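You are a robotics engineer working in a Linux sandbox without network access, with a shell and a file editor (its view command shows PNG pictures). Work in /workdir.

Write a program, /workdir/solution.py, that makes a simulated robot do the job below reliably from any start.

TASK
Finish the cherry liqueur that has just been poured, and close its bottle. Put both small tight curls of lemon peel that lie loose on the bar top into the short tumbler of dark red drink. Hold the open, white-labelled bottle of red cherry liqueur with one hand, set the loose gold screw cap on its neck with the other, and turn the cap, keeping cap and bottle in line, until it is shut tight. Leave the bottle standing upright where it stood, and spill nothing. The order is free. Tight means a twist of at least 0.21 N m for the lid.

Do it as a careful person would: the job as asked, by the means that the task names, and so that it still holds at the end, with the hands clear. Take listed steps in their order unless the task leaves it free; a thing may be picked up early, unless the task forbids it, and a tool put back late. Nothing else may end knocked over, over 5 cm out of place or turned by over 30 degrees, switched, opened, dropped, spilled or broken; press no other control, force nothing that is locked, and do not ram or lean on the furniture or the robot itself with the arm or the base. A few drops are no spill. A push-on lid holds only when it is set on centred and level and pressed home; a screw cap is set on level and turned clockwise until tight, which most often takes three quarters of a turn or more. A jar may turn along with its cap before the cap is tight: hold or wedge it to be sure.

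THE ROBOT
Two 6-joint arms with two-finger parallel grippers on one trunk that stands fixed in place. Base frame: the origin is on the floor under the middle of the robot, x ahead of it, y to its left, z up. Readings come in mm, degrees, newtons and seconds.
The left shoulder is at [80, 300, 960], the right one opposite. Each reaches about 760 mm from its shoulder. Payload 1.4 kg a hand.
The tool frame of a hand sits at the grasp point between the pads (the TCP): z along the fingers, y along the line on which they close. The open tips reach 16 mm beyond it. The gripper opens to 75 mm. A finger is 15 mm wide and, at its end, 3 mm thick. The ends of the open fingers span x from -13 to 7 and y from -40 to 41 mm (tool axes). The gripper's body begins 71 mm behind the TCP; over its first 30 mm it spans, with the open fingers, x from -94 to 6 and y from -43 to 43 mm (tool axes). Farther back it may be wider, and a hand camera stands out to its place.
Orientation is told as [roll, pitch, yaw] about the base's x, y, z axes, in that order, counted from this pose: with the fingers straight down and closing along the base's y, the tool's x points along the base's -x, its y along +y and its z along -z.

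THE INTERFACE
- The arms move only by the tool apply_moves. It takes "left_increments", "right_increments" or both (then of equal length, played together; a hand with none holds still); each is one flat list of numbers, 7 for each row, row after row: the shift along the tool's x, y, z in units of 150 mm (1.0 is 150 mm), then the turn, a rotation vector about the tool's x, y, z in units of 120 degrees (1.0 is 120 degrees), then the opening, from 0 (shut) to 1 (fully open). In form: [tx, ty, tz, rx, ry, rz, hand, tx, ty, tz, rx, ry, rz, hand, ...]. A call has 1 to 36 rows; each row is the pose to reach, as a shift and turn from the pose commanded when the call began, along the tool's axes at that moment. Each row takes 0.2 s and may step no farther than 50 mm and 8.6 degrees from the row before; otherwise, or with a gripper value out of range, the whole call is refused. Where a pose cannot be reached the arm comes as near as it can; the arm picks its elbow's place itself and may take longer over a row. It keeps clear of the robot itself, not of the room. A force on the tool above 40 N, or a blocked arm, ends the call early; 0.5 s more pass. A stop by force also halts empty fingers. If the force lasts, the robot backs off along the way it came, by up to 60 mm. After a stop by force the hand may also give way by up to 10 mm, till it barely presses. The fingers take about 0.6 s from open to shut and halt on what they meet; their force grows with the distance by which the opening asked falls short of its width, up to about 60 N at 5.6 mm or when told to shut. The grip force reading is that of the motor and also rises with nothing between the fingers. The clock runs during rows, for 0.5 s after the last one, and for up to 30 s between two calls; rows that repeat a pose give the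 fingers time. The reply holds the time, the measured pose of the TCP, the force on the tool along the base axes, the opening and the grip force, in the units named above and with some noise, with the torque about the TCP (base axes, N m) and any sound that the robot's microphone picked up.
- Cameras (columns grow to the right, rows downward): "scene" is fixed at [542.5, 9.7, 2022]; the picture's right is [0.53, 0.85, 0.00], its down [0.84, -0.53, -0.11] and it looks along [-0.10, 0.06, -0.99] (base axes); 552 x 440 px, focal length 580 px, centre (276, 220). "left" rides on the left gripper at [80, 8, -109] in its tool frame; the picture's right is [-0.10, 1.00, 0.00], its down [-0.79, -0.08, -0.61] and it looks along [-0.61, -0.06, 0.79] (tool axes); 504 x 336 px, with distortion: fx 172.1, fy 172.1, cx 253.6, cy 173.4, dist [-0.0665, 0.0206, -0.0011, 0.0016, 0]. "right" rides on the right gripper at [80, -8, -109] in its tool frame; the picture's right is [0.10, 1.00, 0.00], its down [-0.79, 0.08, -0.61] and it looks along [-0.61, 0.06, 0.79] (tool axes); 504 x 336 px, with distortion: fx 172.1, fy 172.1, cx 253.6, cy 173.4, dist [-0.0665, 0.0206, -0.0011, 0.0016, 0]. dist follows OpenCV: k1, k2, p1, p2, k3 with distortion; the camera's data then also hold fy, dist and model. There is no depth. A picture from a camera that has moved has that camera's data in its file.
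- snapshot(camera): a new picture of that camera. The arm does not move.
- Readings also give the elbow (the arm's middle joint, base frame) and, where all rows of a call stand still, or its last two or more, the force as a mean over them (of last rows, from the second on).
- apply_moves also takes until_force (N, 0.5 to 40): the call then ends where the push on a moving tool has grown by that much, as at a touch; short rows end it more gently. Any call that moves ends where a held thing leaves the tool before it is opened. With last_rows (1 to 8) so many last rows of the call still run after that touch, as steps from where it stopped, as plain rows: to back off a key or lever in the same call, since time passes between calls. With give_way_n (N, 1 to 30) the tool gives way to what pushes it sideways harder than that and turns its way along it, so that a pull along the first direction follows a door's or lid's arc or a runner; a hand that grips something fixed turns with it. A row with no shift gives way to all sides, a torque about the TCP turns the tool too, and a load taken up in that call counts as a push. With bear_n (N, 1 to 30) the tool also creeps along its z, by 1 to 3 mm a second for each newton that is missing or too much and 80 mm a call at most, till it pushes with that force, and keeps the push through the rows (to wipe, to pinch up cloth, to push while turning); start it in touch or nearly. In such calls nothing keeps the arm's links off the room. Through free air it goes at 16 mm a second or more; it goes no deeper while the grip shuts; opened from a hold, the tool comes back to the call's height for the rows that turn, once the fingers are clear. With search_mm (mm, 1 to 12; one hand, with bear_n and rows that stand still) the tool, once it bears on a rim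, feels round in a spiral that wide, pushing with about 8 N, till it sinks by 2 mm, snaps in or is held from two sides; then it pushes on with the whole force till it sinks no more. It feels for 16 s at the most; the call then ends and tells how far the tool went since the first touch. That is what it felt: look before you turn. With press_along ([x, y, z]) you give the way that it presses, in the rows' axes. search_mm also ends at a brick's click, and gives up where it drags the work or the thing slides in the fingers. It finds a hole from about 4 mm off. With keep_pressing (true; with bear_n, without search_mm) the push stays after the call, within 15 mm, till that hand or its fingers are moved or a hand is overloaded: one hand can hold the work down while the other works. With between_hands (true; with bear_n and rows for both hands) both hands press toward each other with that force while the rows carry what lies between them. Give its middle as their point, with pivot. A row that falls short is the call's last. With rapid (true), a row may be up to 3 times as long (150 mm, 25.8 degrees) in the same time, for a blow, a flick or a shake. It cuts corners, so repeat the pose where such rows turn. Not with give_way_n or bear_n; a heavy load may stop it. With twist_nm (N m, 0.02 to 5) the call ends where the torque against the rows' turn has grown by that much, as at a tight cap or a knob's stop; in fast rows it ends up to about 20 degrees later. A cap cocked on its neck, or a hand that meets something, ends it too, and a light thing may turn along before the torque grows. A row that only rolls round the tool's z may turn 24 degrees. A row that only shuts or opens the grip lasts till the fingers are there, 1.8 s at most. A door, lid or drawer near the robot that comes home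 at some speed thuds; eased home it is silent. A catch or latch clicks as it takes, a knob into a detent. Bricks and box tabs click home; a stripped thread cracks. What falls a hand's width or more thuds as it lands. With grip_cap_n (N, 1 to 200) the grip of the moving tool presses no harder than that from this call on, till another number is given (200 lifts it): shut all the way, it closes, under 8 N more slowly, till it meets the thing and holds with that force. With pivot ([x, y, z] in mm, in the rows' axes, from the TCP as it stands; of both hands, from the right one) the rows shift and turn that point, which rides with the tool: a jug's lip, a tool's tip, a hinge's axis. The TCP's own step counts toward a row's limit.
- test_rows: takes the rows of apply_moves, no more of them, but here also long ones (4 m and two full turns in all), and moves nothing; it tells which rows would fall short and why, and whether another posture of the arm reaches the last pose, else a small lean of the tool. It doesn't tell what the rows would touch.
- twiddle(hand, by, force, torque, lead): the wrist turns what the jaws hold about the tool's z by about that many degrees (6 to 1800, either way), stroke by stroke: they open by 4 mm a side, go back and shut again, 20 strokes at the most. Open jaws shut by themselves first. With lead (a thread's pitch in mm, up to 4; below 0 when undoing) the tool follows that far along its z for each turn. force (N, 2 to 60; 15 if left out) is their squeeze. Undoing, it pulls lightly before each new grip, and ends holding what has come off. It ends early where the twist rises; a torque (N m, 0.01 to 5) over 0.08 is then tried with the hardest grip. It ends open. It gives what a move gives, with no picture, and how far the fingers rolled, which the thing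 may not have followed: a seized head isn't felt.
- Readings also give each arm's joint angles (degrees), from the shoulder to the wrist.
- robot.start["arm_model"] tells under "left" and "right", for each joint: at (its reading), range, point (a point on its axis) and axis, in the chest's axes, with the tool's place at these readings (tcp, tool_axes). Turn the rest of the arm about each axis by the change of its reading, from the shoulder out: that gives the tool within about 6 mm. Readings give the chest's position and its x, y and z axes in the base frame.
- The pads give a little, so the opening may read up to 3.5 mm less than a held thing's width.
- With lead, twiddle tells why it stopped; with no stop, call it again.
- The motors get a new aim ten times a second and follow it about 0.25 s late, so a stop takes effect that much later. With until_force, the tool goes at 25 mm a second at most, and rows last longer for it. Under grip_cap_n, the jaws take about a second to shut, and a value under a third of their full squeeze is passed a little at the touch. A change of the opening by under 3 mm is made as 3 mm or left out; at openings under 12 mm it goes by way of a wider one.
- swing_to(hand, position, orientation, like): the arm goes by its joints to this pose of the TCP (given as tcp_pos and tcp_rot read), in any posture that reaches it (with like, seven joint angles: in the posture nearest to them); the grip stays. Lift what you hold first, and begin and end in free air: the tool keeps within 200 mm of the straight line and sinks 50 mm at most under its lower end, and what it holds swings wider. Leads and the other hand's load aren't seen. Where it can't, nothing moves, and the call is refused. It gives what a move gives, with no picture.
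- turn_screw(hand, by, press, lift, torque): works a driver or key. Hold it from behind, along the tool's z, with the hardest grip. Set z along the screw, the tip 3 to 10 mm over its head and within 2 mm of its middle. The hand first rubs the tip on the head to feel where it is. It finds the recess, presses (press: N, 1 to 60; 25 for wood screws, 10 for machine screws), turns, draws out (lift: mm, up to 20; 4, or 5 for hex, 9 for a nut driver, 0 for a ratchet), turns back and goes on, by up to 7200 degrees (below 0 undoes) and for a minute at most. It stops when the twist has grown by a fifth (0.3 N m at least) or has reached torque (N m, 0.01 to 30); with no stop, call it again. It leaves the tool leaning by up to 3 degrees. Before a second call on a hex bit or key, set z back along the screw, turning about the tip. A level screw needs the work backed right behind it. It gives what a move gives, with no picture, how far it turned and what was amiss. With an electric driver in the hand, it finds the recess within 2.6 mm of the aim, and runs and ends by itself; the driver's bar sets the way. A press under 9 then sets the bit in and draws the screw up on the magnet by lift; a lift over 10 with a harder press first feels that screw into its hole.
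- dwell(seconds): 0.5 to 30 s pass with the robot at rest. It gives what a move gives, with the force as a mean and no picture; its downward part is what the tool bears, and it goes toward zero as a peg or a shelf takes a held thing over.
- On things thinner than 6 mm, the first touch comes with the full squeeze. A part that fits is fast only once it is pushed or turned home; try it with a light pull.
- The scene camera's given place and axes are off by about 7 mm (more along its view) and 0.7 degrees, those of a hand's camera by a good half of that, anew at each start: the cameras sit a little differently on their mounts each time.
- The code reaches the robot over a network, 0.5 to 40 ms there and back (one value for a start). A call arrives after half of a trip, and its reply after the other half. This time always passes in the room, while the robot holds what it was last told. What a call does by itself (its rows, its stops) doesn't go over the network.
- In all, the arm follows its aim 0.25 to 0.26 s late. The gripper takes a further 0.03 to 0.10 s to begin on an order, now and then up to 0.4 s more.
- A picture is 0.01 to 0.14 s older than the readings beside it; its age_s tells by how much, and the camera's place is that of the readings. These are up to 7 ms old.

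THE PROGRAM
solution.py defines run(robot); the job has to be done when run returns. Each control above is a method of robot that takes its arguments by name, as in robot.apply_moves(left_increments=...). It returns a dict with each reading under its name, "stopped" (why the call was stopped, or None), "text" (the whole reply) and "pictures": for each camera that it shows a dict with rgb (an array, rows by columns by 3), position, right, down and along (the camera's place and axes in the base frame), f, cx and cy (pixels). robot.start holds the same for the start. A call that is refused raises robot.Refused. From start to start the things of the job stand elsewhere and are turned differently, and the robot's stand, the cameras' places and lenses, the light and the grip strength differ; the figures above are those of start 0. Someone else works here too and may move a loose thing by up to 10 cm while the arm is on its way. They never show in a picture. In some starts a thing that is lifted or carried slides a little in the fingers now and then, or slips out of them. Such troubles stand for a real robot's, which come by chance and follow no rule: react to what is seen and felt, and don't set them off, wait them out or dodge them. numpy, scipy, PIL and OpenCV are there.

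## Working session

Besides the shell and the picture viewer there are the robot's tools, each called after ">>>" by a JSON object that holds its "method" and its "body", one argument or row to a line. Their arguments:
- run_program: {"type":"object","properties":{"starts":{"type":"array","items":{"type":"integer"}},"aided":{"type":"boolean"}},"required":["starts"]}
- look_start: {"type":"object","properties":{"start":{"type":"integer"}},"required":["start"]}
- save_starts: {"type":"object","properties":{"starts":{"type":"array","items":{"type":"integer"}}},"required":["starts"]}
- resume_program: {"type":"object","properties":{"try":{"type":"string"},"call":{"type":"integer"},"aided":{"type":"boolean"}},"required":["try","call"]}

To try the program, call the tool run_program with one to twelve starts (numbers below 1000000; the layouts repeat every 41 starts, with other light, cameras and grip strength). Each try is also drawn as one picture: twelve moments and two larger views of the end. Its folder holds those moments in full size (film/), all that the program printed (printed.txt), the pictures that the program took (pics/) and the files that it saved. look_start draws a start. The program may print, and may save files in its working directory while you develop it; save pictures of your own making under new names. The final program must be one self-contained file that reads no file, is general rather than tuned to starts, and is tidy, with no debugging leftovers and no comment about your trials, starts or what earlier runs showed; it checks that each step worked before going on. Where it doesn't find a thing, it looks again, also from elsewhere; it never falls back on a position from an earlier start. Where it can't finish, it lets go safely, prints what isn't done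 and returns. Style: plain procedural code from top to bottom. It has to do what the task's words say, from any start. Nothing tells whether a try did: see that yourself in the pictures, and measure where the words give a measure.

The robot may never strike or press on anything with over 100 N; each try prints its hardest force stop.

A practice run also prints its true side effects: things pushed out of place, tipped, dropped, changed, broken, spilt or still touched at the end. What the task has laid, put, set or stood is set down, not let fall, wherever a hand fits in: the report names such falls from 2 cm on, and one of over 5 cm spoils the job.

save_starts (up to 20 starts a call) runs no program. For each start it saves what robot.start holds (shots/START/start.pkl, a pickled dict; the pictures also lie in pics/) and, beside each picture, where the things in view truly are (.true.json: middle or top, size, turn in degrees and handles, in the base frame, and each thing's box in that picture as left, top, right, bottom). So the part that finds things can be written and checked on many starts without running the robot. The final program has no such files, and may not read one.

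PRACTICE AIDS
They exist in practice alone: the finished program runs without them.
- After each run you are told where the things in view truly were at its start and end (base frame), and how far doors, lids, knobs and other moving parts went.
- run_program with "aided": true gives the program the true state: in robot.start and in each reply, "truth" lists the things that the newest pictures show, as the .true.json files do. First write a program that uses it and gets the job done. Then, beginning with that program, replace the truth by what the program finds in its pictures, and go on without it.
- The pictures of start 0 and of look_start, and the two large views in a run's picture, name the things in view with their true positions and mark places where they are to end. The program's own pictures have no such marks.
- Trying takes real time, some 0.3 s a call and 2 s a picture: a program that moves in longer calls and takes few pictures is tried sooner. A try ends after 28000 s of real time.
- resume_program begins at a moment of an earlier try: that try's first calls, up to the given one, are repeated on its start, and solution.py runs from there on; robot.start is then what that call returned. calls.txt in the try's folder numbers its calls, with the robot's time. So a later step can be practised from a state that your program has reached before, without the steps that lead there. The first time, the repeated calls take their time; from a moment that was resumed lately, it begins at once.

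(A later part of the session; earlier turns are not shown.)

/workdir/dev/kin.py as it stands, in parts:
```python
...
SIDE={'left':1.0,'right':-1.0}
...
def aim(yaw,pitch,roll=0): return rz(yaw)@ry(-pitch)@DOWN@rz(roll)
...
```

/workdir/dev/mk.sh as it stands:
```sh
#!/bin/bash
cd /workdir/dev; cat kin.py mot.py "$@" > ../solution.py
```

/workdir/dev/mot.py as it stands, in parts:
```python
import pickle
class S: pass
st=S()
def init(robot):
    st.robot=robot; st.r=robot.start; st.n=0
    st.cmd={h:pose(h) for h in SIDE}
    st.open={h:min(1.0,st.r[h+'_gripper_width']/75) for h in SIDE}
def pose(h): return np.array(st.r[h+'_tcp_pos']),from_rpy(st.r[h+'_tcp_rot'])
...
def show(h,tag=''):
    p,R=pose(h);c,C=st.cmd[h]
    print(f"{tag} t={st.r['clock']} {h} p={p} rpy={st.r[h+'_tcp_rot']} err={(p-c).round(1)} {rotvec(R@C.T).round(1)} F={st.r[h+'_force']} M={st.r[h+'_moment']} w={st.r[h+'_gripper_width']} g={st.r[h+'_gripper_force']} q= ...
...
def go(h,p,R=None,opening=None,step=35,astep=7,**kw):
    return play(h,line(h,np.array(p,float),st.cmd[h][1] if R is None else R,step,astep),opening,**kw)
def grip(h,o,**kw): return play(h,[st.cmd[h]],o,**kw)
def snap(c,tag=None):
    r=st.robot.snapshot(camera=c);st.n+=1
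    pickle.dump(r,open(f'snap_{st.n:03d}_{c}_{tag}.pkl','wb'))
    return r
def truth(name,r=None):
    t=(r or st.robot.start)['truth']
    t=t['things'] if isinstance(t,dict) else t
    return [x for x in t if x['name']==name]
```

>>> {"method": "run_program", "body": {
  "starts": [0],
  "aided": true
}}

```text
start 0: the program ran to its end; ended at 21 s after 23 calls; force stops 0; side effects: none; picture: runs/005_start0/film.png
truly, at the start (base frame, mm): lemon twist middle [514.0, -29.0, 928.0], turned -52.0 degrees; tumbler middle [639.0, -68.0, 966.0], turned 12.0 degrees; lemon twist middle [450.0, 137.0, 928.0], turned -115.0 degrees; liqueur bottle middle [554.0, 59.0, 1046.0], turned 72.0 degrees; lid middle [500.0, 250.0, 931.0], turned 90.0 degrees; middle bar drawer middle [553.0, -200.0, 771.0], slid to 0.0 (shut 0.0, open 320.0); left bar drawer middle [553.0, 490.0, 771.0], slid to 0.0 (shut 0.0, open 320.0); lemon juice bottle middle [720.0, -406.0, 1014.0], turned 100.0 degrees
truly, at the end (base frame, mm): lemon twist middle [514.0, -29.0, 928.0], turned -52.0 degrees; tumbler middle [639.0, -68.0, 966.0], turned 12.0 degrees; lemon twist middle [450.0, 137.0, 928.0], turned -115.0 degrees; liqueur bottle middle [554.0, 59.0, 1046.0], turned 72.0 degrees; lid middle [500.0, 250.0, 931.0], turned 90.0 degrees; middle bar drawer middle [553.0, -200.0, 771.0], slid to 0.0 (shut 0.0, open 320.0)
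truly, parts that move: middle bar drawer slides from 0 (shut) to 320 (open) mm: 0 at the start, 0 to 0 on the way, 0 at the end; left bar drawer slides from 0 (shut) to 320 (open) mm: 0 at the start, 0 to 0 on the way, 0 at the end; lemon juice bottle stopper turns from 0 (shut) to 180 (open) degrees: -157.3 at the start, -157.3 to -157.3 on the way, -157.3 at the end; lemon juice bottle bail turns from 0 (shut) to 170 (open) degrees: 168.1 at the start, 168.1 to 168.1 on the way, 168.1 at the end; lemon juice bottle lever turns from 0 (shut) to 135 (open) degrees: 24.3 at the start, 24.3 to 24.3 on the way, 24.3 at the end; honey syrup bottle lever turns from 0 (shut) to 135 (open) degrees: 25 at the start, 25 to 25 on the way, 25 at the end; empty swing-top bottle stopper turns from 0 (shut) to 180 (open) degrees: 0 at the start, 0 to 0 on the way, 0 at the end; empty swing-top bottle lever turns from 0 (shut) to 135 (open) degrees: -0 at the start, -0 to -0 on the way, -0 at the end
r', 'centre': [755.0, 325.0, 951.0], 'size': [122.0, 119.0, 63.0], 'yaw': -90.0, 'tilt': 0, 'foot_top_z': [920.0, 983.0]}, {'name': 'left bar drawer', 'centre': [553.0, 490.0, 771.0], 'handles': [[355.0, 490.0, 795.0]], 'moves': 'slides', 'axis': [-1.0, 0.0, 0.0], 'now': 0.0, 'shut_open': [0.0, 320.0]}, {'name': 'middle bar drawer', 'centre': [553.0, -200.0, 771.0], 'handles': [[355.0, -200.0, 795.0]], 'moves': 'slides', 'axis': [-1.0, 0.0, 0.0], 'now': 0.0, 'shut_open': [0.0, 320.0]}, {'name': 'empty swing-top bottle', 'centre': [745.0, 529.0, 1014.0], 'size': [53.0, 53.0, 188.0], 'yaw': -90.0, 'tilt': 0, 'foot_top_z': [920.0, 1108.0]}, {'name': 'empty swing-top bottle lever', 'centre': [738.0, 529.0, 1068.0], 'handles': [[723.0, 529.0, 1059.0]], 'moves': 'turns', 'axis': [0.0, 1.0, 0.0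], 'pivot': [745.0, 529.0, 1084.0], 'now': -0.0, 'shut_open': [0.0, 135.0]}, {'name': 'lemon', 'centre': [865.0, 194.0, 953.0], 'corners': [[833.0, 194.0, 940.0], [872.0, 168.0, 958.0], [899.0, 196.0, 963.0], [859.0, 220.0, 957.0]], 'top_z': 979.0}, {'name': 'empty swing-top bottle bail', 'centre': [745.0, 529.0, 1093.0], 'moves': 'turns', 'axis': [0.0, -1.0, 0.0], 'pivot': [745.0, 529.0, 1067.0], 'now': -0.0, 'shut_open': [0.0, 170.0]}, {'name': 'empty swing-top bottle stopper', 'centre': [745.0, 529.0, 1113.0], 'moves': 'turns', 'axis': [0.0, -1.0, 0.0], 'pivot': [745.0, 529.0, 1114.0], 'now': 0.0, 'shut_open': [0.0, 180.0]}, {'name': 'lemon dish', 'centre': [880.0, 170.0, 939.0], 'size': [140.0, 136.0, 38.0], 'yaw': 90.0, 'tilt': 0, 'foot_top_z': [920.0, 958.0]}, {'name': 'gin bottle', 'centre': [780.0, -245.0, 1072.0], 'size': [76.0, 76.0, 304.0], 'yaw': 60.0, 'tilt': 0, 'foot_top_z': [920.0, 1224.0]}, {'name': 'lemon', 'centre': [888.0, 145.0, 951.0], 'corners': [[861.0, 136.0, 958.0], [900.0, 120.0, 952.0], [916.0, 154.0, 936.0], [878.0, 169.0, 954.0]], 'top_z': 977.0}]
 t=17.0 left p=[ 330.3  102.4 1099.3] rpy=[0.0, -59.3, -29.9] err=[ 0.3  2.4 -0.7] [0.3 0.6 0.1] F=[4.0, -0.1, 3.2] M=[0.1, 0.05, -0.09] w=74.9 g=0.0 q=[ 39.7 -25.3 114.9  31.4  98.4   5. ] stop=None
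 t=19.3 right p=[ 299.9 -120.5 1098.3] rpy=[-0.4, -49.7, 89.8] err=[-0.1 -0.5 -1.7] [-0.3 -0.3 -0.5] F=[-4.0, 0.2, -3.2] M=[-0.09, -0.02, -0.03] w=74.9 g=0.0 q=[ 18.8  -6.9  90.6  74.9  44.  -61.8] stop=None
 t=21.3 left p=[ 330.6  101.  1101.5] rpy=[-57.9, -89.6, 57.9] err=[0.6 1.  1.5] [-0.3  0.2  0. ] F=[1.5, 1.3, 1.7] M=[0.08, 0.08, -0.06] w=74.9 g=0.1 q=[ 62.3 -26.2 141.4 -24.8 152.3   0.7] stop=None
```

```bash
cd /workdir/runs/005_start0; ls . pics film; cut -c1-330 printed.txt | grep -v "^left_\|^right_" | head -40; cat calls.txt | head -8
```

```text
.:
calls.txt
film
film.png
pics
printed.txt
snap_001_left_None.pkl
snap_002_right_None.pkl
snap_003_scene_None.pkl
snap_004_right_None.pkl
snap_005_right_None.pkl
snap_006_left_None.pkl
snap_007_left_None.pkl
snap_008_left_None.pkl
snap_009_right_None.pkl
snap_010_right_None.pkl
snap_011_scene_None.pkl
solution.py

film:
00_0s.png
01_5s.png
02_5s.png
03_8s.png
04_8s.png
05_14s.png
06_14s.png
07_19s.png
08_19s.png
09_21s.png
10_21s.png
11_21s.png

pics:
000_left.json
000_left.png
000_right.json
000_right.png
000_scene.json
000_scene.png
004_left.json
004_left.png
007_right.json
007_right.png
008_scene.json
008_scene.png
010_right.json
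010_right.png
012_right.json
012_right.png
016_left.json
016_left.png
018_left.json
018_left.png
020_left.json
020_left.png
023_right.json
023_right.png
025_right.json
025_right.png
026_scene.json
026_scene.png
[{'name': 'lemon twist', 'centre': [514.0, -29.0, 928.0], 'size': [31.0, 16.0, 16.0], 'yaw': -52.0, 'tilt': 163, 'foot_top_z': [918.0, 938.0]}, {'name': 'tumbler', 'centre': [639.0, -68.0, 966.0], 'size': [80.0, 78.0, 92.0], 'yaw': 12.0, 'tilt': 0, 'foot_top_z': [920.0, 1012.0]}, {'name': 'lemon twist', 'centre': [450.0, 137.0, 
 t=1.3 left p=[ 299.8  299.9 1017.1] rpy=[0.1, 0.4, -0.1] err=[-0.2 -0.1 -2.9] [ 0.   0.8 -0.1] F=[-0.7, 0.5, -2.8] M=[0.0, -0.06, -0.03] w=74.9 g=0.1 q=[ 0.1  3.3 92.8 84.2 90.1  0. ] stop=None
 t=2.7 right p=[ 300.3 -300.3 1015.8] rpy=[0.3, 0.7, -0.1] err=[ 0.3 -0.3 -4.2] [ 0.   0.7 -0.1] F=[-1.7, 0.6, -3.0] M=[0.02, -0.07, 0.03] w=74.9 g=0.1 q=[-0.3  3.7 92.7 84.2 89.7 -0.2] stop=None
clock: 2.7
right joints allow a turn about the tool's z of: [120.0, -120.0]
chest position: [0.0, -0.0, 960.1]
chest axes: [[1.0, 0.0, 0.0], [0.0, 1.0, 0.0], [0.0, 0.0, 1.0]]
dict_keys(['stopped', 'text', 'clock', 'left_tcp_pos', 'left_tcp_rot', 'left_force', 'left_moment', 'left_gripper_width', 'left_gripper_force', 'left_joint angles', 'left_elbow', 'right_tcp_pos', 'right_tcp_rot', 'right_force', 'right_moment', 'right_gripper_width', 'right_gripper_force', 'right_joint angles', 'right_elbow', "ri
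 t=5.0 left p=[ 381.3  202.1 1099.9] rpy=[-0.2, -49.3, -34.2] err=[ 1.3  2.1 -0.1] [0.3 0.6 0.6] F=[3.2, 0.2, 2.8] M=[0.01, 0.1, 0.06] w=74.9 g=0.0 q=[ 10.  -15.1 101.   47.6  71.7 -16.3] stop=None
 t=7.5 right p=[ 380.5 -121.3 1098.7] rpy=[0.4, -49.7, 29.5] err=[ 0.5 -1.3 -1.3] [ 0.1  0.4 -0.2] F=[-1.2, -1.3, -1.3] M=[0.07, -0.02, 0.0] w=74.9 g=0.1 q=[ 28.8 -11.1  99.   42.3  89.   -0.5] stop=None
 t=9.1 right p=[ 449.5  -28.1 1154.4] rpy=[1.3, -80.1, 34.2] err=[-0.5 -3.1  4.4] [ 0.2  0.  -0.5] F=[-2.9, -3.3, -0.3] M=[0.04, 0.07, 0.0] w=74.9 g=0.0 q=[ 3.460e+01 -5.700e+00  1.057e+02 -2.000e-01  8.910e+01  1.000e-01] stop=None
 t=10.1 right p=[ 489.4    9.8 1194.7] rpy=[0.1, -70.5, 35.8] err=[-0.6 -2.2  4.7] [ 0.3 -0.4 -0.1] F=[-5.3, -5.1, -6.2] M=[0.05, -0.11, 0.03] w=74.9 g=0.1 q=[35.7 14.6 65.6 29.3 89.8  0. ] stop=None
 t=11.8 right p=[ 382.9 -117.  1101.9] rpy=[0.0, -50.5, 30.1] err=[2.9 3.  1.9] [ 0.3 -0.4  0.1] F=[3.5, 1.4, 3.0] M=[0.12, -0.06, 0.01] w=74.9 g=0.1 q=[ 29.4 -10.7  98.5  41.6  89.4  -0.5] stop=None
 t=13.7 left p=[ 430.2  257.3 1021.4] rpy=[-0.1, -20.3, -7.6] err=[ 0.2 -2.7  1.4] [-0.1 -0.3 -0.6] F=[2.3, 0.1, 1.0] M=[-0.05, 0.04, -0.1] w=74.9 g=0.1 q=[ 6.5 13.7 79.6 66.4 89.5 -1.1] stop=None
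 t=14.8 left p=[477.1 250.7 971.2] rpy=[-0.2, -19.9, -7.4] err=[-2.9 -1.3  1.2] [-0.2  0.1 -0.5] F=[-5.0, 1.2, -1.8] M=[-0.01, 0.06, -0.04] w=74.9 g=0.0 q=[ 6.7 24.  77.2 58.9 89.6 -0.7] stop=None
taken [{'name': 'lemon twist', 'centre': [514.0, -29.0, 928.0], 'size': [31.0, 16.0, 16.0], 'yaw': -52.0, 'tilt': 163, 'foot_top_z': [918.0, 938.0]}, {'name': 'tumbler', 'centre': [639.0, -68.0, 966.0], 'size': [80.0, 78.0, 92.0], 'yaw': 12.0, 'tilt': 0, 'foot_top_z': [920.0, 1012.0]}, {'name': 'lemon twist', 'centre': [450.0, 1
 t=17.0 left p=[ 330.3  102.4 1099.3] rpy=[0.0, -59.3, -29.9] err=[ 0.3  2.4 -0.7] [0.3 0.6 0.1] F=[4.0, -0.1, 3.2] M=[0.1, 0.05, -0.09] w=74.9 g=0.0 q=[ 39.7 -25.3 114.9  31.4  98.4   5. ] stop=None
 t=19.3 right p=[ 299.9 -120.5 1098.3] rpy=[-0.4, -49.7, 89.8] err=[-0.1 -0.5 -1.7] [-0.3 -0.3 -0.5] F=[-4.0, 0.2, -3.2] M=[-0.09, -0.02, -0.03] w=74.9 g=0.0 q=[ 18.8  -6.9  90.6  74.9  44.  -61.8] stop=None
 t=21.3 left p=[ 330.6  101.  1101.5] rpy=[-57.9, -89.6, 57.9] err=[0.6 1.  1.5] [-0.3  0.2  0. ] F=[1.5, 1.3, 1.7] M=[0.08, 0.08, -0.06] w=74.9 g=0.1 q=[ 62.3 -26.2 141.4 -24.8 152.3   0.7] stop=None
1 1.3 s apply_moves
2 2.7 s apply_moves
3 5.0 s apply_moves
4 5.0 s snapshot
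5 7.5 s apply_moves
6 7.6 s snapshot
7 7.6 s snapshot
8 9.1 s apply_moves
```

```bash
cd /workdir/dev; cat > mont.py <<'E'
import sys,cv2,numpy as np
# mont.py out cols scale files...
out,cols,sc=sys.argv[1],int(sys.argv[2]),float(sys.argv[3]);ims=[]
for f in sys.argv[4:]:
    im=cv2.imread(f)
    if ('left' in f or 'right' in f) and im.shape[0]==336: im=im[::-1,::-1]
    im=cv2.resize(im,None,fx=sc,fy=sc,interpolation=cv2.INTER_CUBIC if sc>1 else cv2.INTER_AREA)
    cv2.putText(im,f.split('/')[-1][:-4],(4,14),0,0.5,(0,255,0),1);ims.append(im)
H=max(i.shape[0] for i in ims);W=max(i.shape[1] for i in ims)
ims=[cv2.copyMakeBorder(i,0,H-i.shape[0],0,W-i.shape[1],0) for i in ims]
while len(ims)%cols: ims.append(ims[0]*0)
cv2.imwrite('/workdir/pics/'+out+'.png',np.vstack([np.hstack(ims[i:i+cols]) for i in range(0,len(ims),cols)]))
E
sed -i 's/^class S: pass/np.set_printoptions(suppress=True,linewidth=200)\nclass S: pass/' mot.py
python3 mont.py a 3 1.3 ../runs/005_start0/pics/0{04_left,07_right,10_right,12_right,16_left,18_left,20_left,23_right,25_right}.png
```

```text
(no output)
```

View /workdir/pics/a.png

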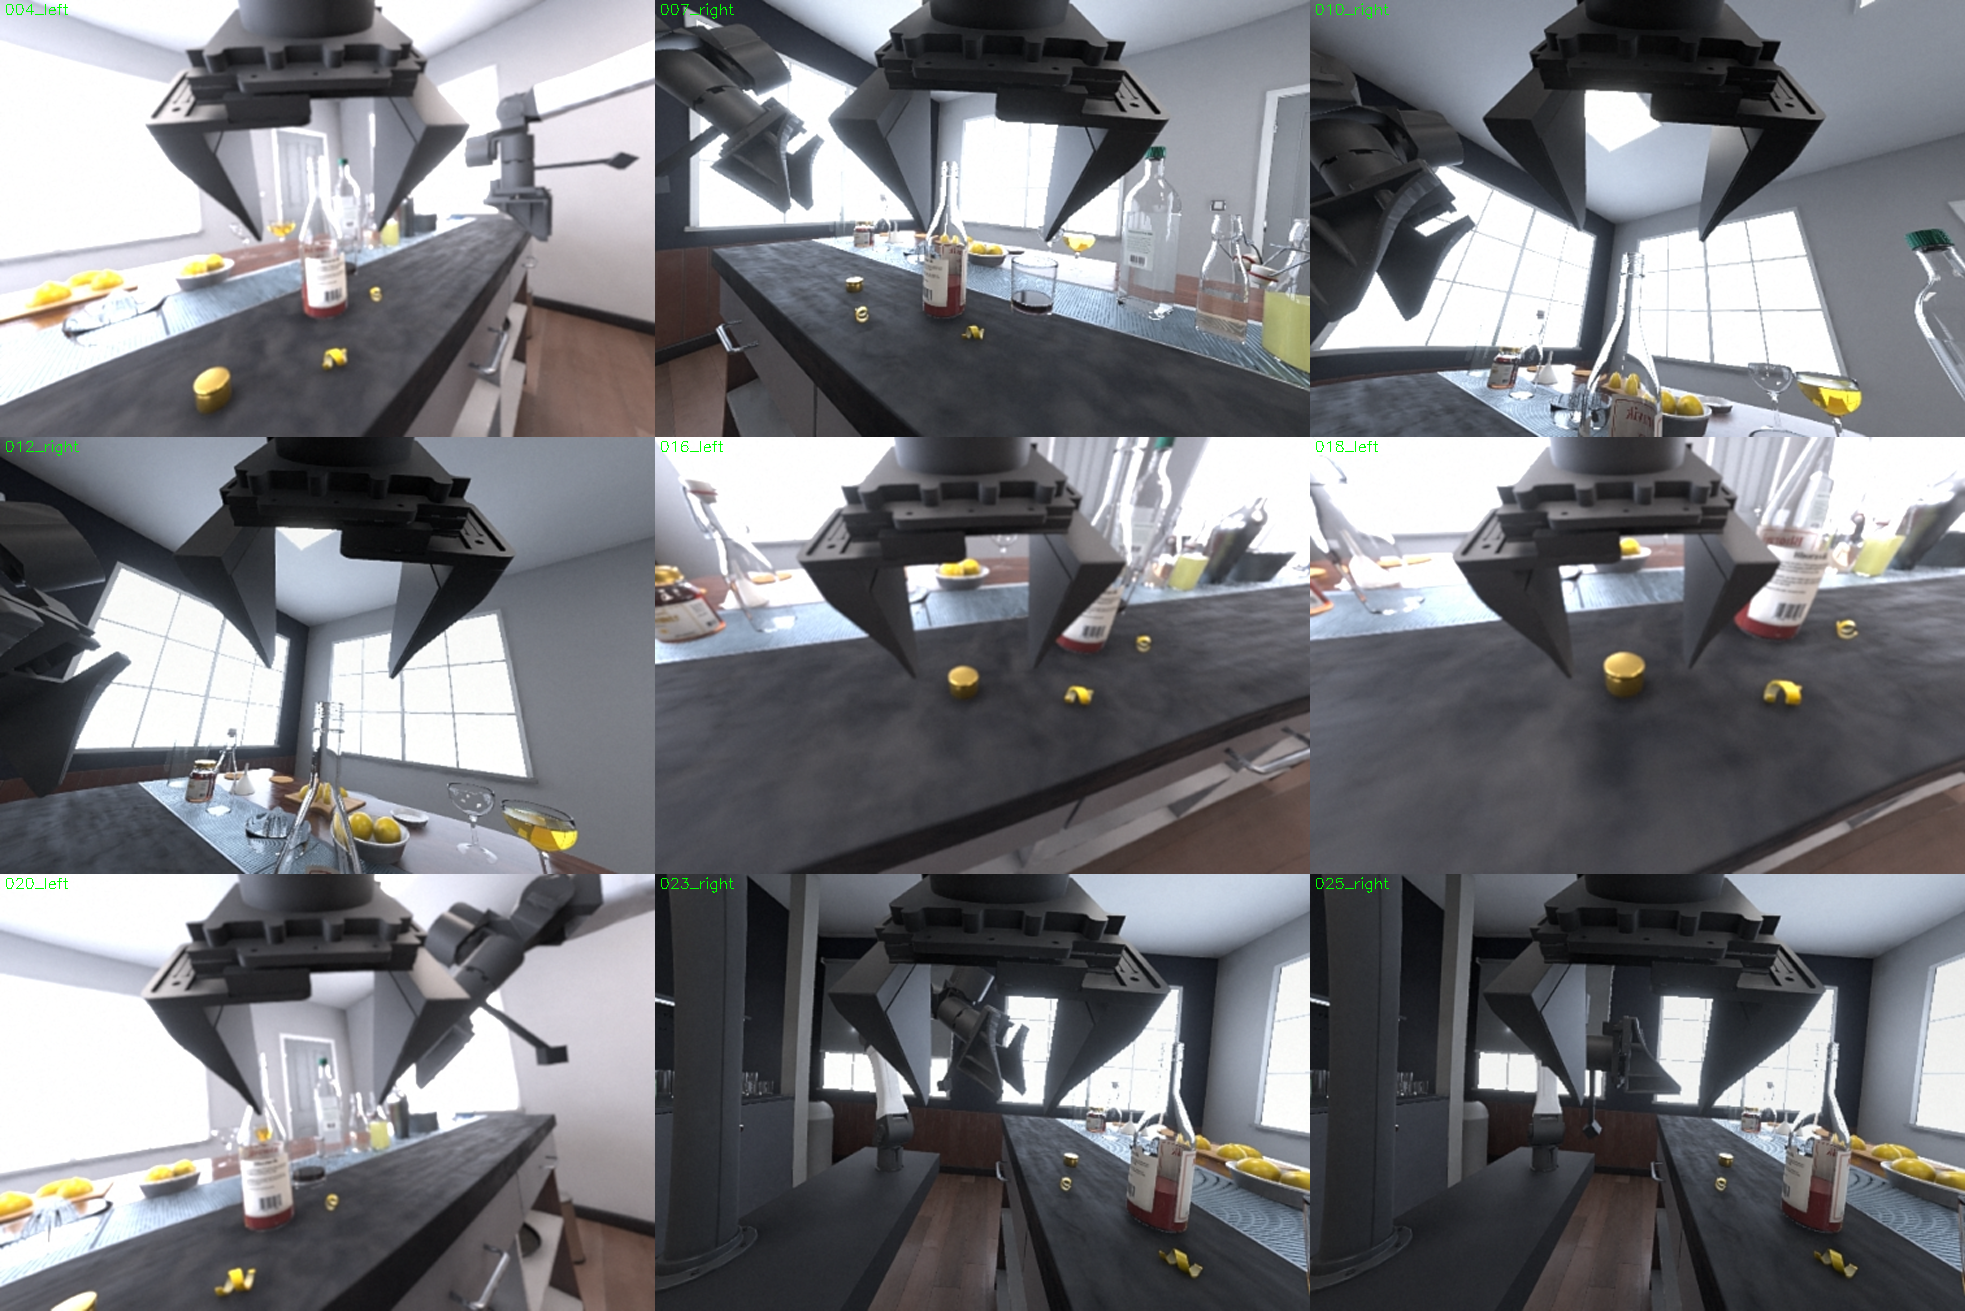

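```bash
cd /workdir/dev; cat > cam.py <<'E'
import numpy as np,cv2
def camR(p): return np.array([p['right'],p['down'],p['along']])
def proj(p,X,R=None,t=None):
    R=camR(p) if R is None else R;t=p['position'] if t is None else t
    c=(np.asarray(X,float)-t)@R.T;x,y=c[...,0]/c[...,2],c[...,1]/c[...,2]
    if 'dist' in p:
        k1,k2,p1,p2,k3=p['dist'];r=x*x+y*y;d=1+k1*r+k2*r*r+k3*r**3
        x,y=x*d+2*p1*x*y+p2*(r+2*x*x),y*d+p1*(r+2*y*y)+2*p2*x*y
    return np.stack([p['cx']+p['f']*x,p['cy']+p.get('fy',p['f'])*y],-1)
E
cat > t2.py <<'E'
import pickle,glob,numpy as np
from cam import *
for f in sorted(glob.glob('../runs/005_start0/snap*')):
    r=pickle.load(open(f,'rb'));c=f.split('_')[-2];p=r['pictures'][c]
    print(f[-22:],list(r.keys()),len(r['pictures']))
    for x in r['truth']:
        if 'box' in x and 'size' in x:
            b=x['box'];print('   ',x['name'],b,[(b[0]+b[2])/2,(b[1]+b[3])/2],proj(p,x['centre']).round(1))
E
python3 t2.py | head -60
```

```text
snap_001_left_None.pkl ['stopped', 'text', 'taken', 'truth', 'pictures'] 1
nap_002_right_None.pkl ['stopped', 'text', 'taken', 'truth', 'pictures'] 1
nap_003_scene_None.pkl ['stopped', 'text', 'taken', 'truth', 'pictures'] 1
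nap_004_right_None.pkl ['stopped', 'text', 'taken', 'truth', 'pictures'] 1
nap_005_right_None.pkl ['stopped', 'text', 'taken', 'truth', 'pictures'] 1
snap_006_left_None.pkl ['stopped', 'text', 'taken', 'truth', 'pictures'] 1
snap_007_left_None.pkl ['stopped', 'text', 'taken', 'truth', 'pictures'] 1
snap_008_left_None.pkl ['stopped', 'text', 'taken', 'truth', 'pictures'] 1
nap_009_right_None.pkl ['stopped', 'text', 'taken', 'truth', 'pictures'] 1
nap_010_right_None.pkl ['stopped', 'text', 'taken', 'truth', 'pictures'] 1
nap_011_scene_None.pkl ['stopped', 'text', 'taken', 'truth', 'pictures'] 1
```

```bash
cd /workdir/dev; cat > t2.py <<'E'
import pickle,glob,numpy as np
from cam import *
ims=[]
for f in sorted(glob.glob('../runs/005_start0/snap*')):
    r=pickle.load(open(f,'rb'));c=f.split('_')[-2];p=r['pictures'][c]
    if int(f.split('_')[-3]) not in (1,2,5,7): continue
    K=2;im=cv2.resize(p['rgb'][...,::-1],None,fx=K,fy=K,interpolation=cv2.INTER_CUBIC)
    a=np.linspace(0,2*np.pi,30)
    def poly(X,col=(0,255,0)): cv2.polylines(im,[np.int32(((proj(p,X))*K)*16)],False,col,1,cv2.LINE_AA,4)
    for x in r['truth']:
        if 'size' in x and (np.array(x['centre'])-p['position'])@p['along']>60:
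            for z in x['foot_top_z']:
                rr=x['size'][0]/2
                if z>1100: rr=14
                poly(np.c_[x['centre'][0]+rr*np.cos(a),x['centre'][1]+rr*np.sin(a),z+0*a])
    ims.append(im[::-1,::-1])
cv2.imwrite('../pics/a.png',np.vstack([np.hstack(ims[:2]),np.hstack(ims[2:4])]))
print({x['name']:x for x in r['truth']}.keys())
E
python3 t2.py
```

```text
dict_keys(['lemon twist', 'tumbler', 'liqueur bottle', 'lid', 'middle bar drawer'])
```

View /workdir/pics/a.png

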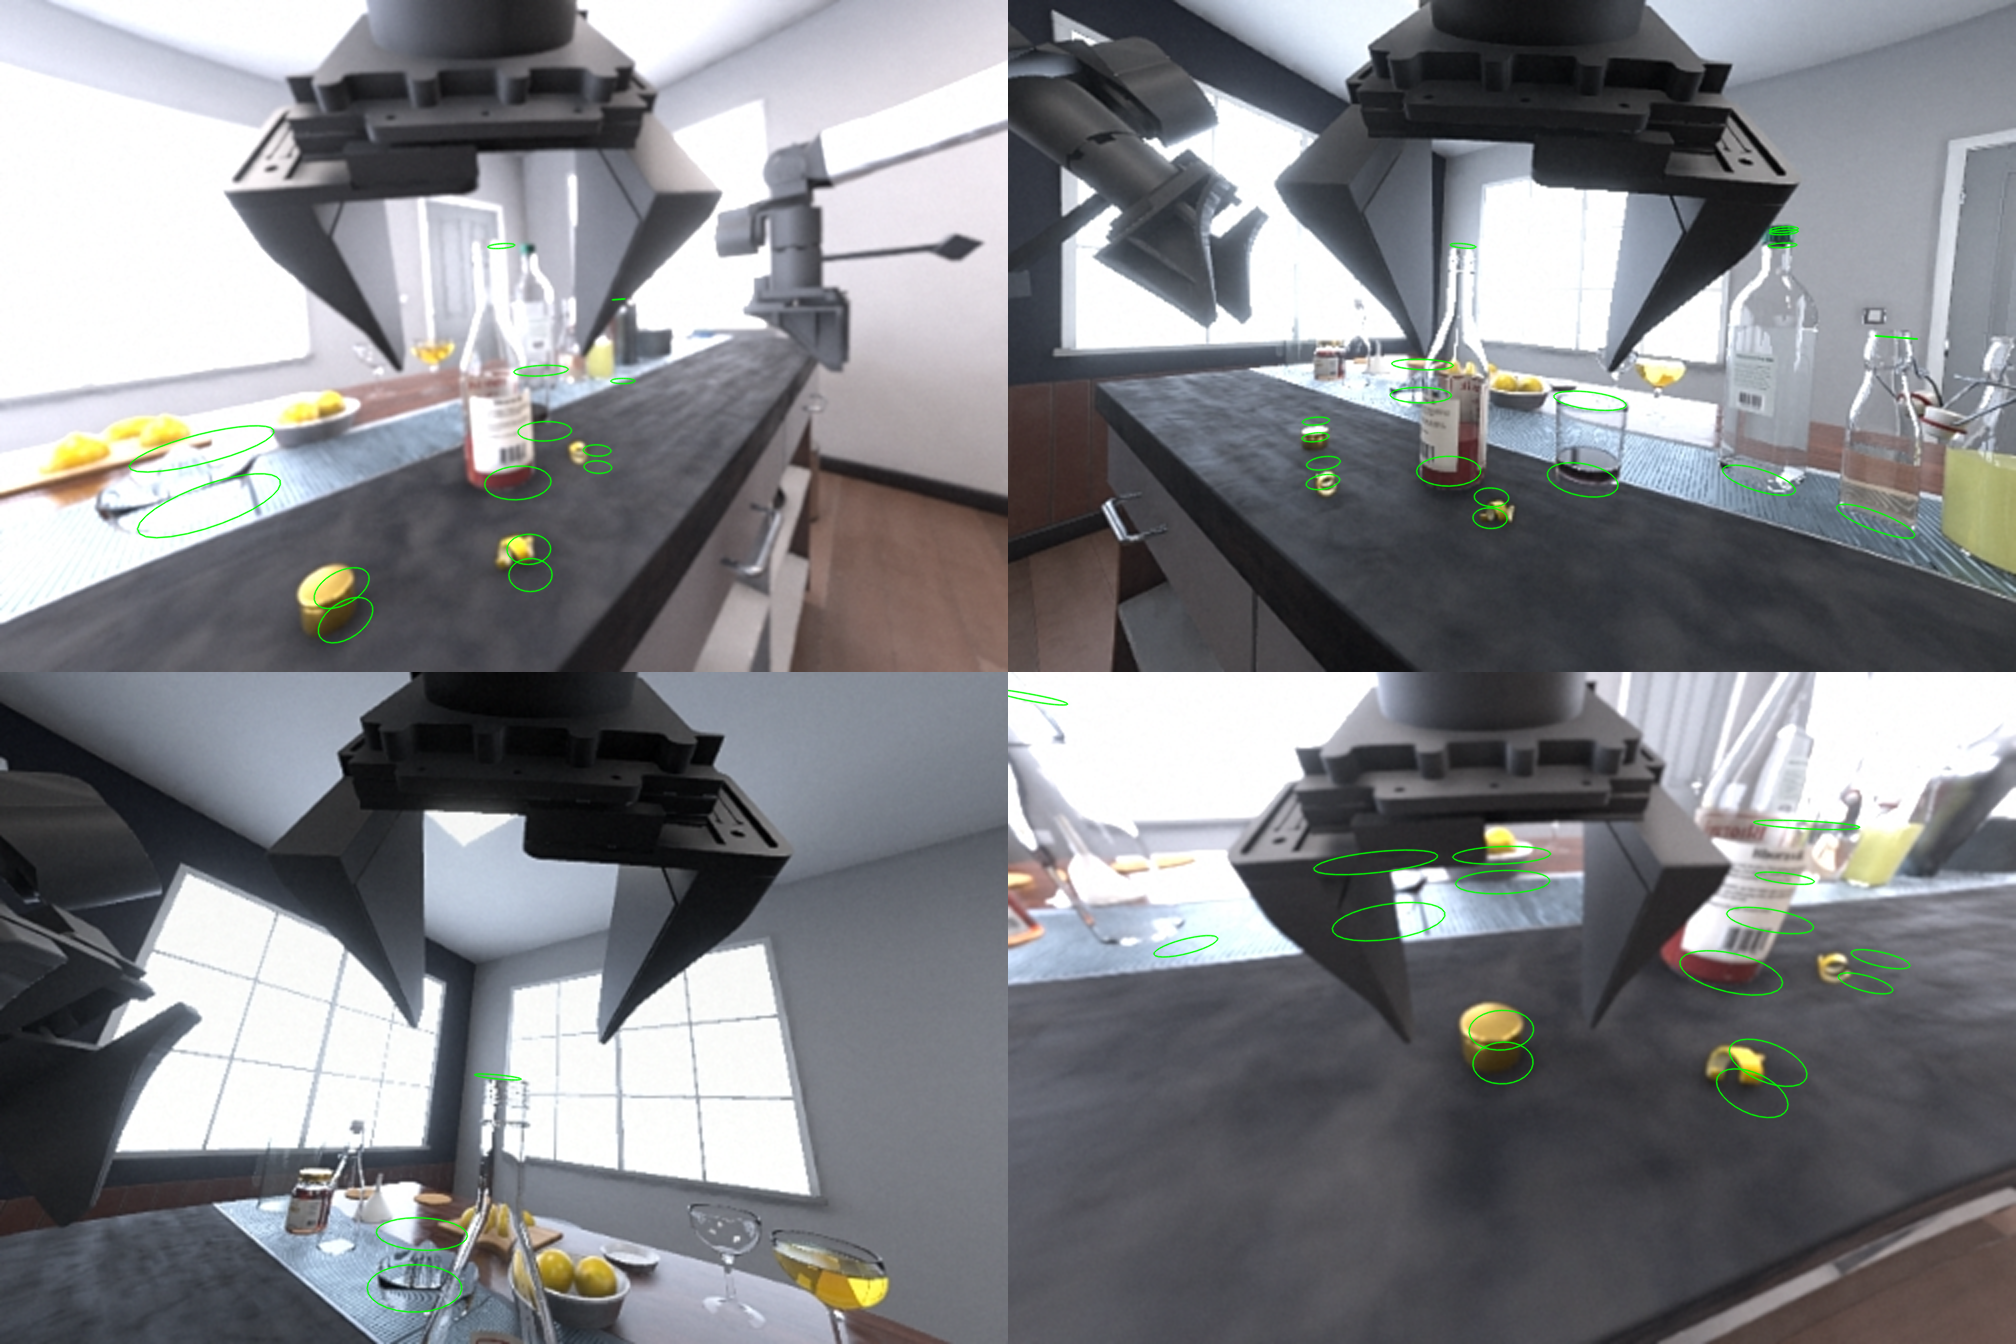

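```bash
cd /workdir/dev; cat > t3.py <<'E'
import pickle,glob,numpy as np,json
from cam import *
from kin import *
def ortho(p,o,u,v,ur,vr,k):
    U,V=np.meshgrid(np.arange(ur[0],ur[1],1/k),np.arange(vr[0],vr[1],1/k))
    X=o+U[...,None]*u+V[...,None]*v;q=proj(p,X).astype(np.float32)
    off=-0.5
    im=cv2.remap(p['rgb'][...,::-1].copy(),q[...,0]+off,q[...,1]+off,cv2.INTER_CUBIC)
    im=(255*(im/255.)**0.7).astype(np.uint8)
    for a in range(int(np.ceil(ur[0]/20))*20,ur[1],20):
        x=int((a-ur[0])*k);im[::6,x]=(0,255,0);cv2.putText(im,str(a),(x-10,12),0,0.35,(0,0,255),1)
    for a in range(int(np.ceil(vr[0]/20))*20,vr[1],20):
        y=int((a-vr[0])*k);im[y,::6]=(0,255,0);cv2.putText(im,str(a),(0,y),0,0.35,(0,0,255),1)
    return im
if __name__=='__main__':
    L=lambda n:pickle.load(open(glob.glob(f'../runs/005_start0/snap_{n:03d}*')[0],'rb'))['pictures']
    p=L(10)['right'];R=aim(0,90)
    a=ortho(p,np.array([330.6,101,1101.5]),R[:,2],R[:,0],(-260,40),(-140,130),2.5)
    p=L(2)['right'];c=np.array([554,59,920.]);d=c-p['position'];d[2]=0;d/=np.linalg.norm(d)
    b=ortho(p,c,np.cross(d,[0,0,1]),np.array([0,0,-1.]),(-60,60),(-260,10),2.5)
    p=L(5)['right'];d=c-p['position'];d[2]=0;d/=np.linalg.norm(d)
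    b2=ortho(p,c,np.cross(d,[0,0,1]),np.array([0,0,-1.]),(-40,40),(-265,-130),5)
    p=L(2)['right'];c=np.array([639,-68,920.]);d=c-p['position'];d[2]=0;d/=np.linalg.norm(d)
    b3=ortho(p,c,np.cross(d,[0,0,1]),np.array([0,0,-1.]),(-50,50),(-115,20),5)
    cv2.imwrite('../pics/a.png',np.hstack([a,b,b2,b3]))
    p=pickle.load(open('../shots/0/start.pkl','rb'))['pictures']['scene']
    cv2.imwrite('../pics/b.png',ortho(p,np.array([0,0,920.]),np.array([0,-1.,0]),np.array([-1.,0,0]),(-400,300),(-800,-60),1))
E
python3 t3.py
```

```text
(no output)
```

View /workdir/pics/a.png

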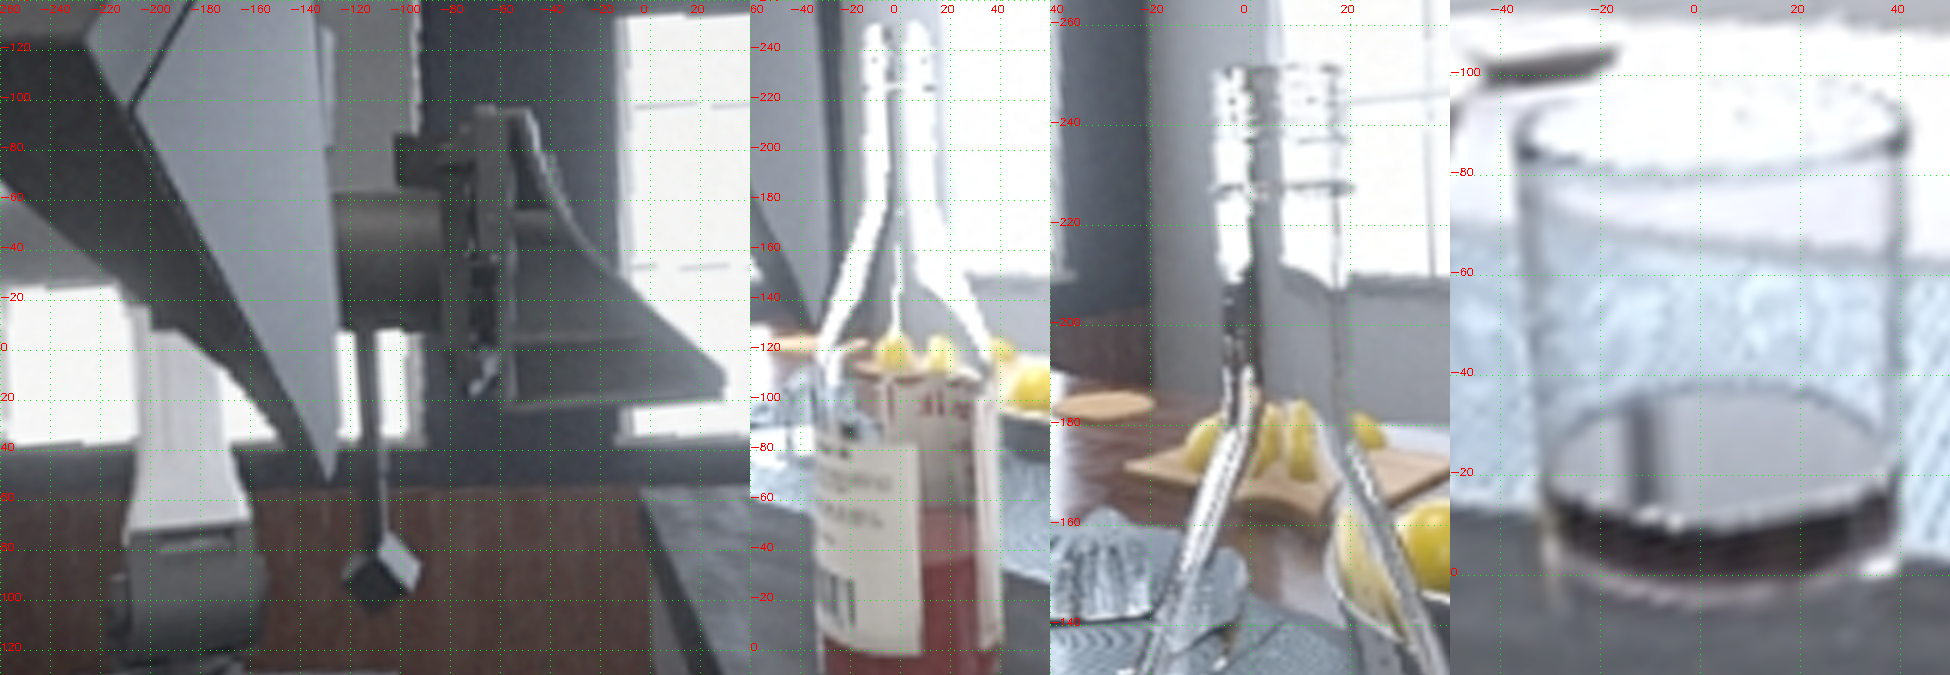

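View /workdir/pics/b.png

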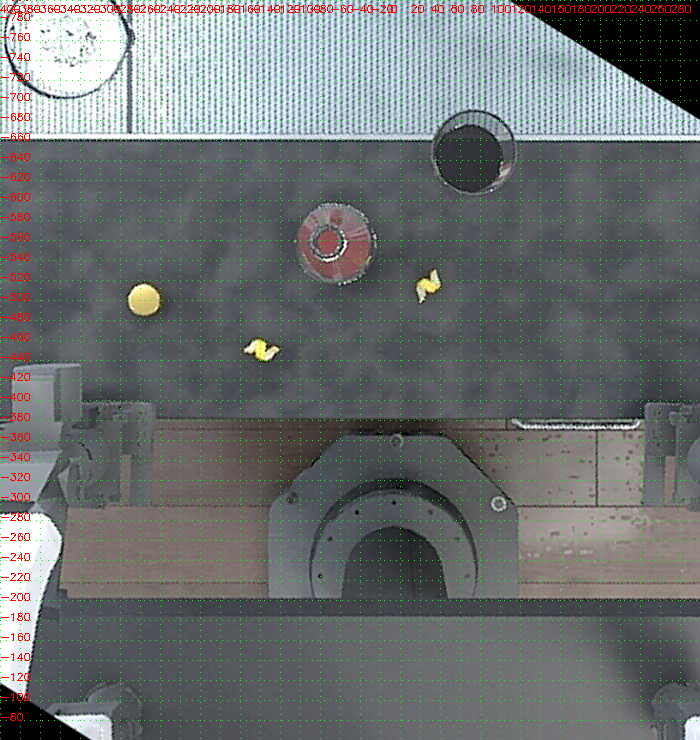

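```bash
cd /workdir/dev; cat >> mot.py <<'E'
def tr(name,cam='scene',tag=''):
    r=snap(cam,tag);x=truth(name,r)
    for k in ('lid','liqueur bottle'):
        for t in truth(k,r): print('   TRUTH',tag,k,t['centre'],t['yaw'],t['tilt'])
    return x
def fine(h,p,R=None,n=2,**kw):
    p=np.array(p,float);R=st.cmd[h][1] if R is None else R
    go(h,p,R,**kw)
    for i in range(n):
        m,M=pose(h)
        if np.linalg.norm(m-p)<1.5: break
        go(h,st.cmd[h][0]+(p-m)*0.8,R)
E
cat > e2.py <<'E'
def run(robot):
    init(robot)
    for h in SIDE: go(h,[300,300*SIDE[h],1020])
    cap=np.array(truth('lid')[0]['centre']);B=np.array(truth('liqueur bottle')[0]['centre'])
    R=aim(-7,30)
    go('left',cap+[-20,0,70],R);fine('left',cap+[0,0,6],R);show('left');snap('left')
    grip('left',0,grip_cap_n=20);show('left','gripped');tr('lid')
    go('left',cap+[0,0,60]);show('left');tr('lid')
    go('left',[330,200,1020]);show('left');tr('lid')
    go('left',[415,0,1000],aim(-35,30));show('left');tr('lid')
    go('left',[415,0,950]);show('left');tr('lid')
    go('left',[415,0,920],until_force=6,step=5);show('left','down');tr('lid')
    grip('left',0.8);show('left','open');cap=np.array(tr('lid')[0]['centre'])
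    go('left',[380,30,1020]);go('left',[330,280,1060],aim(-20,60),1.0)
    R=aim(40,72)
    go('right',[330,-100,1030],R);go('right',cap+[-10,-10,50]);fine('right',cap+[0,0,4]);show('right');snap('right')
    grip('right',0,grip_cap_n=20);show('right','gripped');tr('lid')
    go('right',cap+[0,0,80]);show('right');tr('lid')
    go('right',[440,-60,1210]);show('right');tr('lid')
    R=aim(-45,88);H=np.array([B[0],B[1],1058.])
    go('left',H-R[:,2]*130,R);snap('left');fine('left',H);show('left');snap('left');tr('lid')
    grip('left',0,grip_cap_n=40);show('left','hold');tr('lid')
    T=np.array([B[0],B[1],1195.])
    go('right',T);
    for i in range(2):
        c=np.array(tr('lid','right')[0]['centre']);b=np.array(tr('liqueur bottle')[0]['centre']);show('right')
        go('right',st.cmd['right'][0]+[b[0]-c[0],b[1]-c[1],0])
    tr('lid','right');snap('left');show('right')
E
./mk.sh e2.py
```

```text
(no output)
```

>>> {"method": "run_program", "body": {
  "starts": [0],
  "aided": true
}}

```text
start 0: the program ran to its end; ended at 43 s after 51 calls; force stops 0; side effects: liqueur bottle is still touched; liqueur bottle/cap is still touched; picture: runs/006_start0/film.png
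truly, at the start (base frame, mm): lemon twist middle [514.0, -29.0, 928.0], turned -52.0 degrees; tumbler middle [639.0, -68.0, 966.0], turned 12.0 degrees; lemon twist middle [450.0, 137.0, 928.0], turned -115.0 degrees; liqueur bottle middle [554.0, 59.0, 1046.0], turned 72.0 degrees; lid middle [500.0, 250.0, 931.0], turned 90.0 degrees; middle bar drawer middle [553.0, -200.0, 771.0], slid to 0.0 (shut 0.0, open 320.0); left bar drawer middle [553.0, 490.0, 771.0], slid to 0.0 (shut 0.0, open 320.0); lemon juice bottle middle [720.0, -406.0, 1014.0], turned 100.0 degrees
truly, at the end (base frame, mm): lemon twist middle [514.0, -29.0, 928.0], turned -52.0 degrees; tumbler middle [639.0, -68.0, 966.0], turned 12.0 degrees; lemon twist middle [450.0, 137.0, 928.0], turned -115.0 degrees; liqueur bottle middle [557.0, 55.0, 1047.0], turned 87.0 degrees; lid middle [556.0, 59.0, 1185.0], turned 64.0 degrees; lemon reamer middle [755.0, 325.0, 951.0], turned -90.0 degrees; lemon middle [865.0, 194.0, 953.0]; lemon middle [888.0, 145.0, 951.0]; lemon dish middle [880.0, 170.0, 939.0], turned 90.0 degrees; middle bar drawer middle [553.0, -200.0, 771.0], slid to 0.0 (shut 0.0, open 320.0); cocktail glass middle [944.0, -94.0, 979.0], turned 90.0 degrees
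truly, parts that move: middle bar drawer slides from 0 (shut) to 320 (open) mm: 0 at the start, 0 to 0 on the way, 0 at the end; left bar drawer slides from 0 (shut) to 320 (open) mm: 0 at the start, 0 to 0 on the way, 0 at the end; empty swing-top bottle lever turns from 0 (shut) to 135 (open) degrees: -0 at the start, -0 to -0 on the way, -0 at the end; empty swing-top bottle bail turns from 0 (shut) to 170 (open) degrees: -0 at the start, -0 to -0 on the way, -0 at the end; empty swing-top bottle stopper turns from 0 (shut) to 180 (open) degrees: 0 at the start, 0 to 0 on the way, 0 at the end; lemon juice bottle stopper turns from 0 (shut) to 180 (open) degrees: -157.3 at the start, -157.3 to -157.3 on the way, -157.3 at the end; lemon juice bottle bail turns from 0 (shut) to 170 (open) degrees: 168.1 at the start, 168.1 to 168.1 on the way, 168.1 at the end; lemon juice bottle lever turns from 0 (shut) to 135 (open) degrees: 24.3 at the start, 24.3 to 24.3 on the way, 24.3 at the end
.2  0.2 -0.2] F=[0.2, -0.6, 2.5] M=[-0.07, 0.12, 0.03] w=31.0 g=17.1 q=[ 41.4  10.4 135.2 -37.7  91.5   0.8] stop=None
   TRUTH  lid [415.0, 8.0, 931.0] 63.0 0
   TRUTH  liqueur bottle [554.0, 59.0, 1046.0] 72.0 0
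 t=32.5 right p=[414.8   6.7 999.5] rpy=[0.8, -70.8, 38.9] err=[ -0.2  -1.3 -11.5] [-0.6  1.1 -0.3] F=[-0.9, -1.1, -4.4] M=[0.06, -0.05, 0.05] w=31.0 g=16.9 q=[ 41.3   1.4 126.7 -18.9  91.4   0.8] stop=None
   TRUTH  lid [414.0, 7.0, 994.0] 63.0 1
   TRUTH  liqueur bottle [554.0, 59.0, 1046.0] 72.0 0
 t=34.4 right p=[ 439.9  -60.5 1205.5] rpy=[0.8, -71.8, 38.9] err=[-0.1 -0.5 -4.5] [ 0.1  0.3 -0.3] F=[-4.9, -1.5, -6.7] M=[0.04, -0.07, -0.08] w=31.0 g=17.1 q=[28.7 -3.4 84.  27.9 79.6 -3.2] stop=None
   TRUTH  lid [437.0, -57.0, 1202.0] 63.0 0
   TRUTH  liqueur bottle [554.0, 59.0, 1046.0] 72.0 0
 t=39.0 left p=[ 554.    55.5 1061.4] rpy=[7.4, -88.7, -54.2] err=[-1.2 -7.4 10.6] [-0.4 -0.6 -1.8] F=[-2.1, -0.8, 2.5] M=[0.04, 0.06, 0.01] w=74.9 g=0.0 q=[ 18.   16.7 110.9 -36.1  61.1  -0.9] stop=None
   TRUTH  lid [438.0, -57.0, 1202.0] 63.0 0
   TRUTH  liqueur bottle [553.0, 53.0, 1046.0] 88.0 0
hold t=40.1 left p=[ 553.3   53.9 1062.7] rpy=[0.1, -89.0, -47.3] err=[-1.9 -9.  11.9] [-0.7 -0.7 -2.2] F=[-1.1, -0.4, 3.0] M=[0.05, 0.23, -0.05] w=64.1 g=37.2 q=[ 18.1  16.7 110.9 -36.4  60.9  -0.6] stop=None
   TRUTH  lid [438.0, -57.0, 1202.0] 63.0 0
   TRUTH  liqueur bottle [556.0, 55.0, 1047.0] 87.0 2
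   TRUTH  lid [556.0, 59.0, 1190.0] 64.0 0
   TRUTH  liqueur bottle [556.0, 55.0, 1047.0] 87.0 2
   TRUTH  lid [556.0, 59.0, 1190.0] 64.0 0
   TRUTH  liqueur bottle [556.0, 55.0, 1047.0] 87.0 2
 t=41.8 right p=[ 556.2   56.  1194.4] rpy=[0.3, -71.9, 39.9] err=[ 2.2 -3.  -0.6] [0.  0.1 0.2] F=[-5.4, -3.8, -3.3] M=[0.03, -0.09, 0.04] w=31.0 g=16.9 q=[34.2 42.7 22.6 42.8 84.3 -1.8] stop=None
   TRUTH  lid [557.0, 59.0, 1185.0] 64.0 1
   TRUTH  liqueur bottle [557.0, 55.0, 1047.0] 87.0 2
   TRUTH  lid [557.0, 59.0, 1185.0] 64.0 1
   TRUTH  liqueur bottle [557.0, 55.0, 1047.0] 87.0 2
 t=42.5 right p=[ 558.3   55.  1190.5] rpy=[0.4, -71.7, 39.7] err=[ 4.3  0.  -4.5] [-0.1  0.3  0.1] F=[6.8, 4.6, 4.5] M=[-0.1, 0.09, 0.0] w=31.0 g=17.0 q=[34.  42.  24.9 41.5 84.2 -1.8] stop=None
   TRUTH  lid [556.0, 59.0, 1185.0] 64.0 0
   TRUTH  liqueur bottle [557.0, 55.0, 1047.0] 87.0 2
 t=43.3 right p=[ 558.1   53.5 1190.5] rpy=[0.5, -72.0, 39.7] err=[ 4.1  2.5 -4.5] [0.1 0.1 0.2] F=[7.4, 5.4, 5.6] M=[-0.1, 0.09, -0.08] w=31.0 g=17.2 q=[33.8 39.9 29.1 39.1 84.  -1.8] stop=None
```

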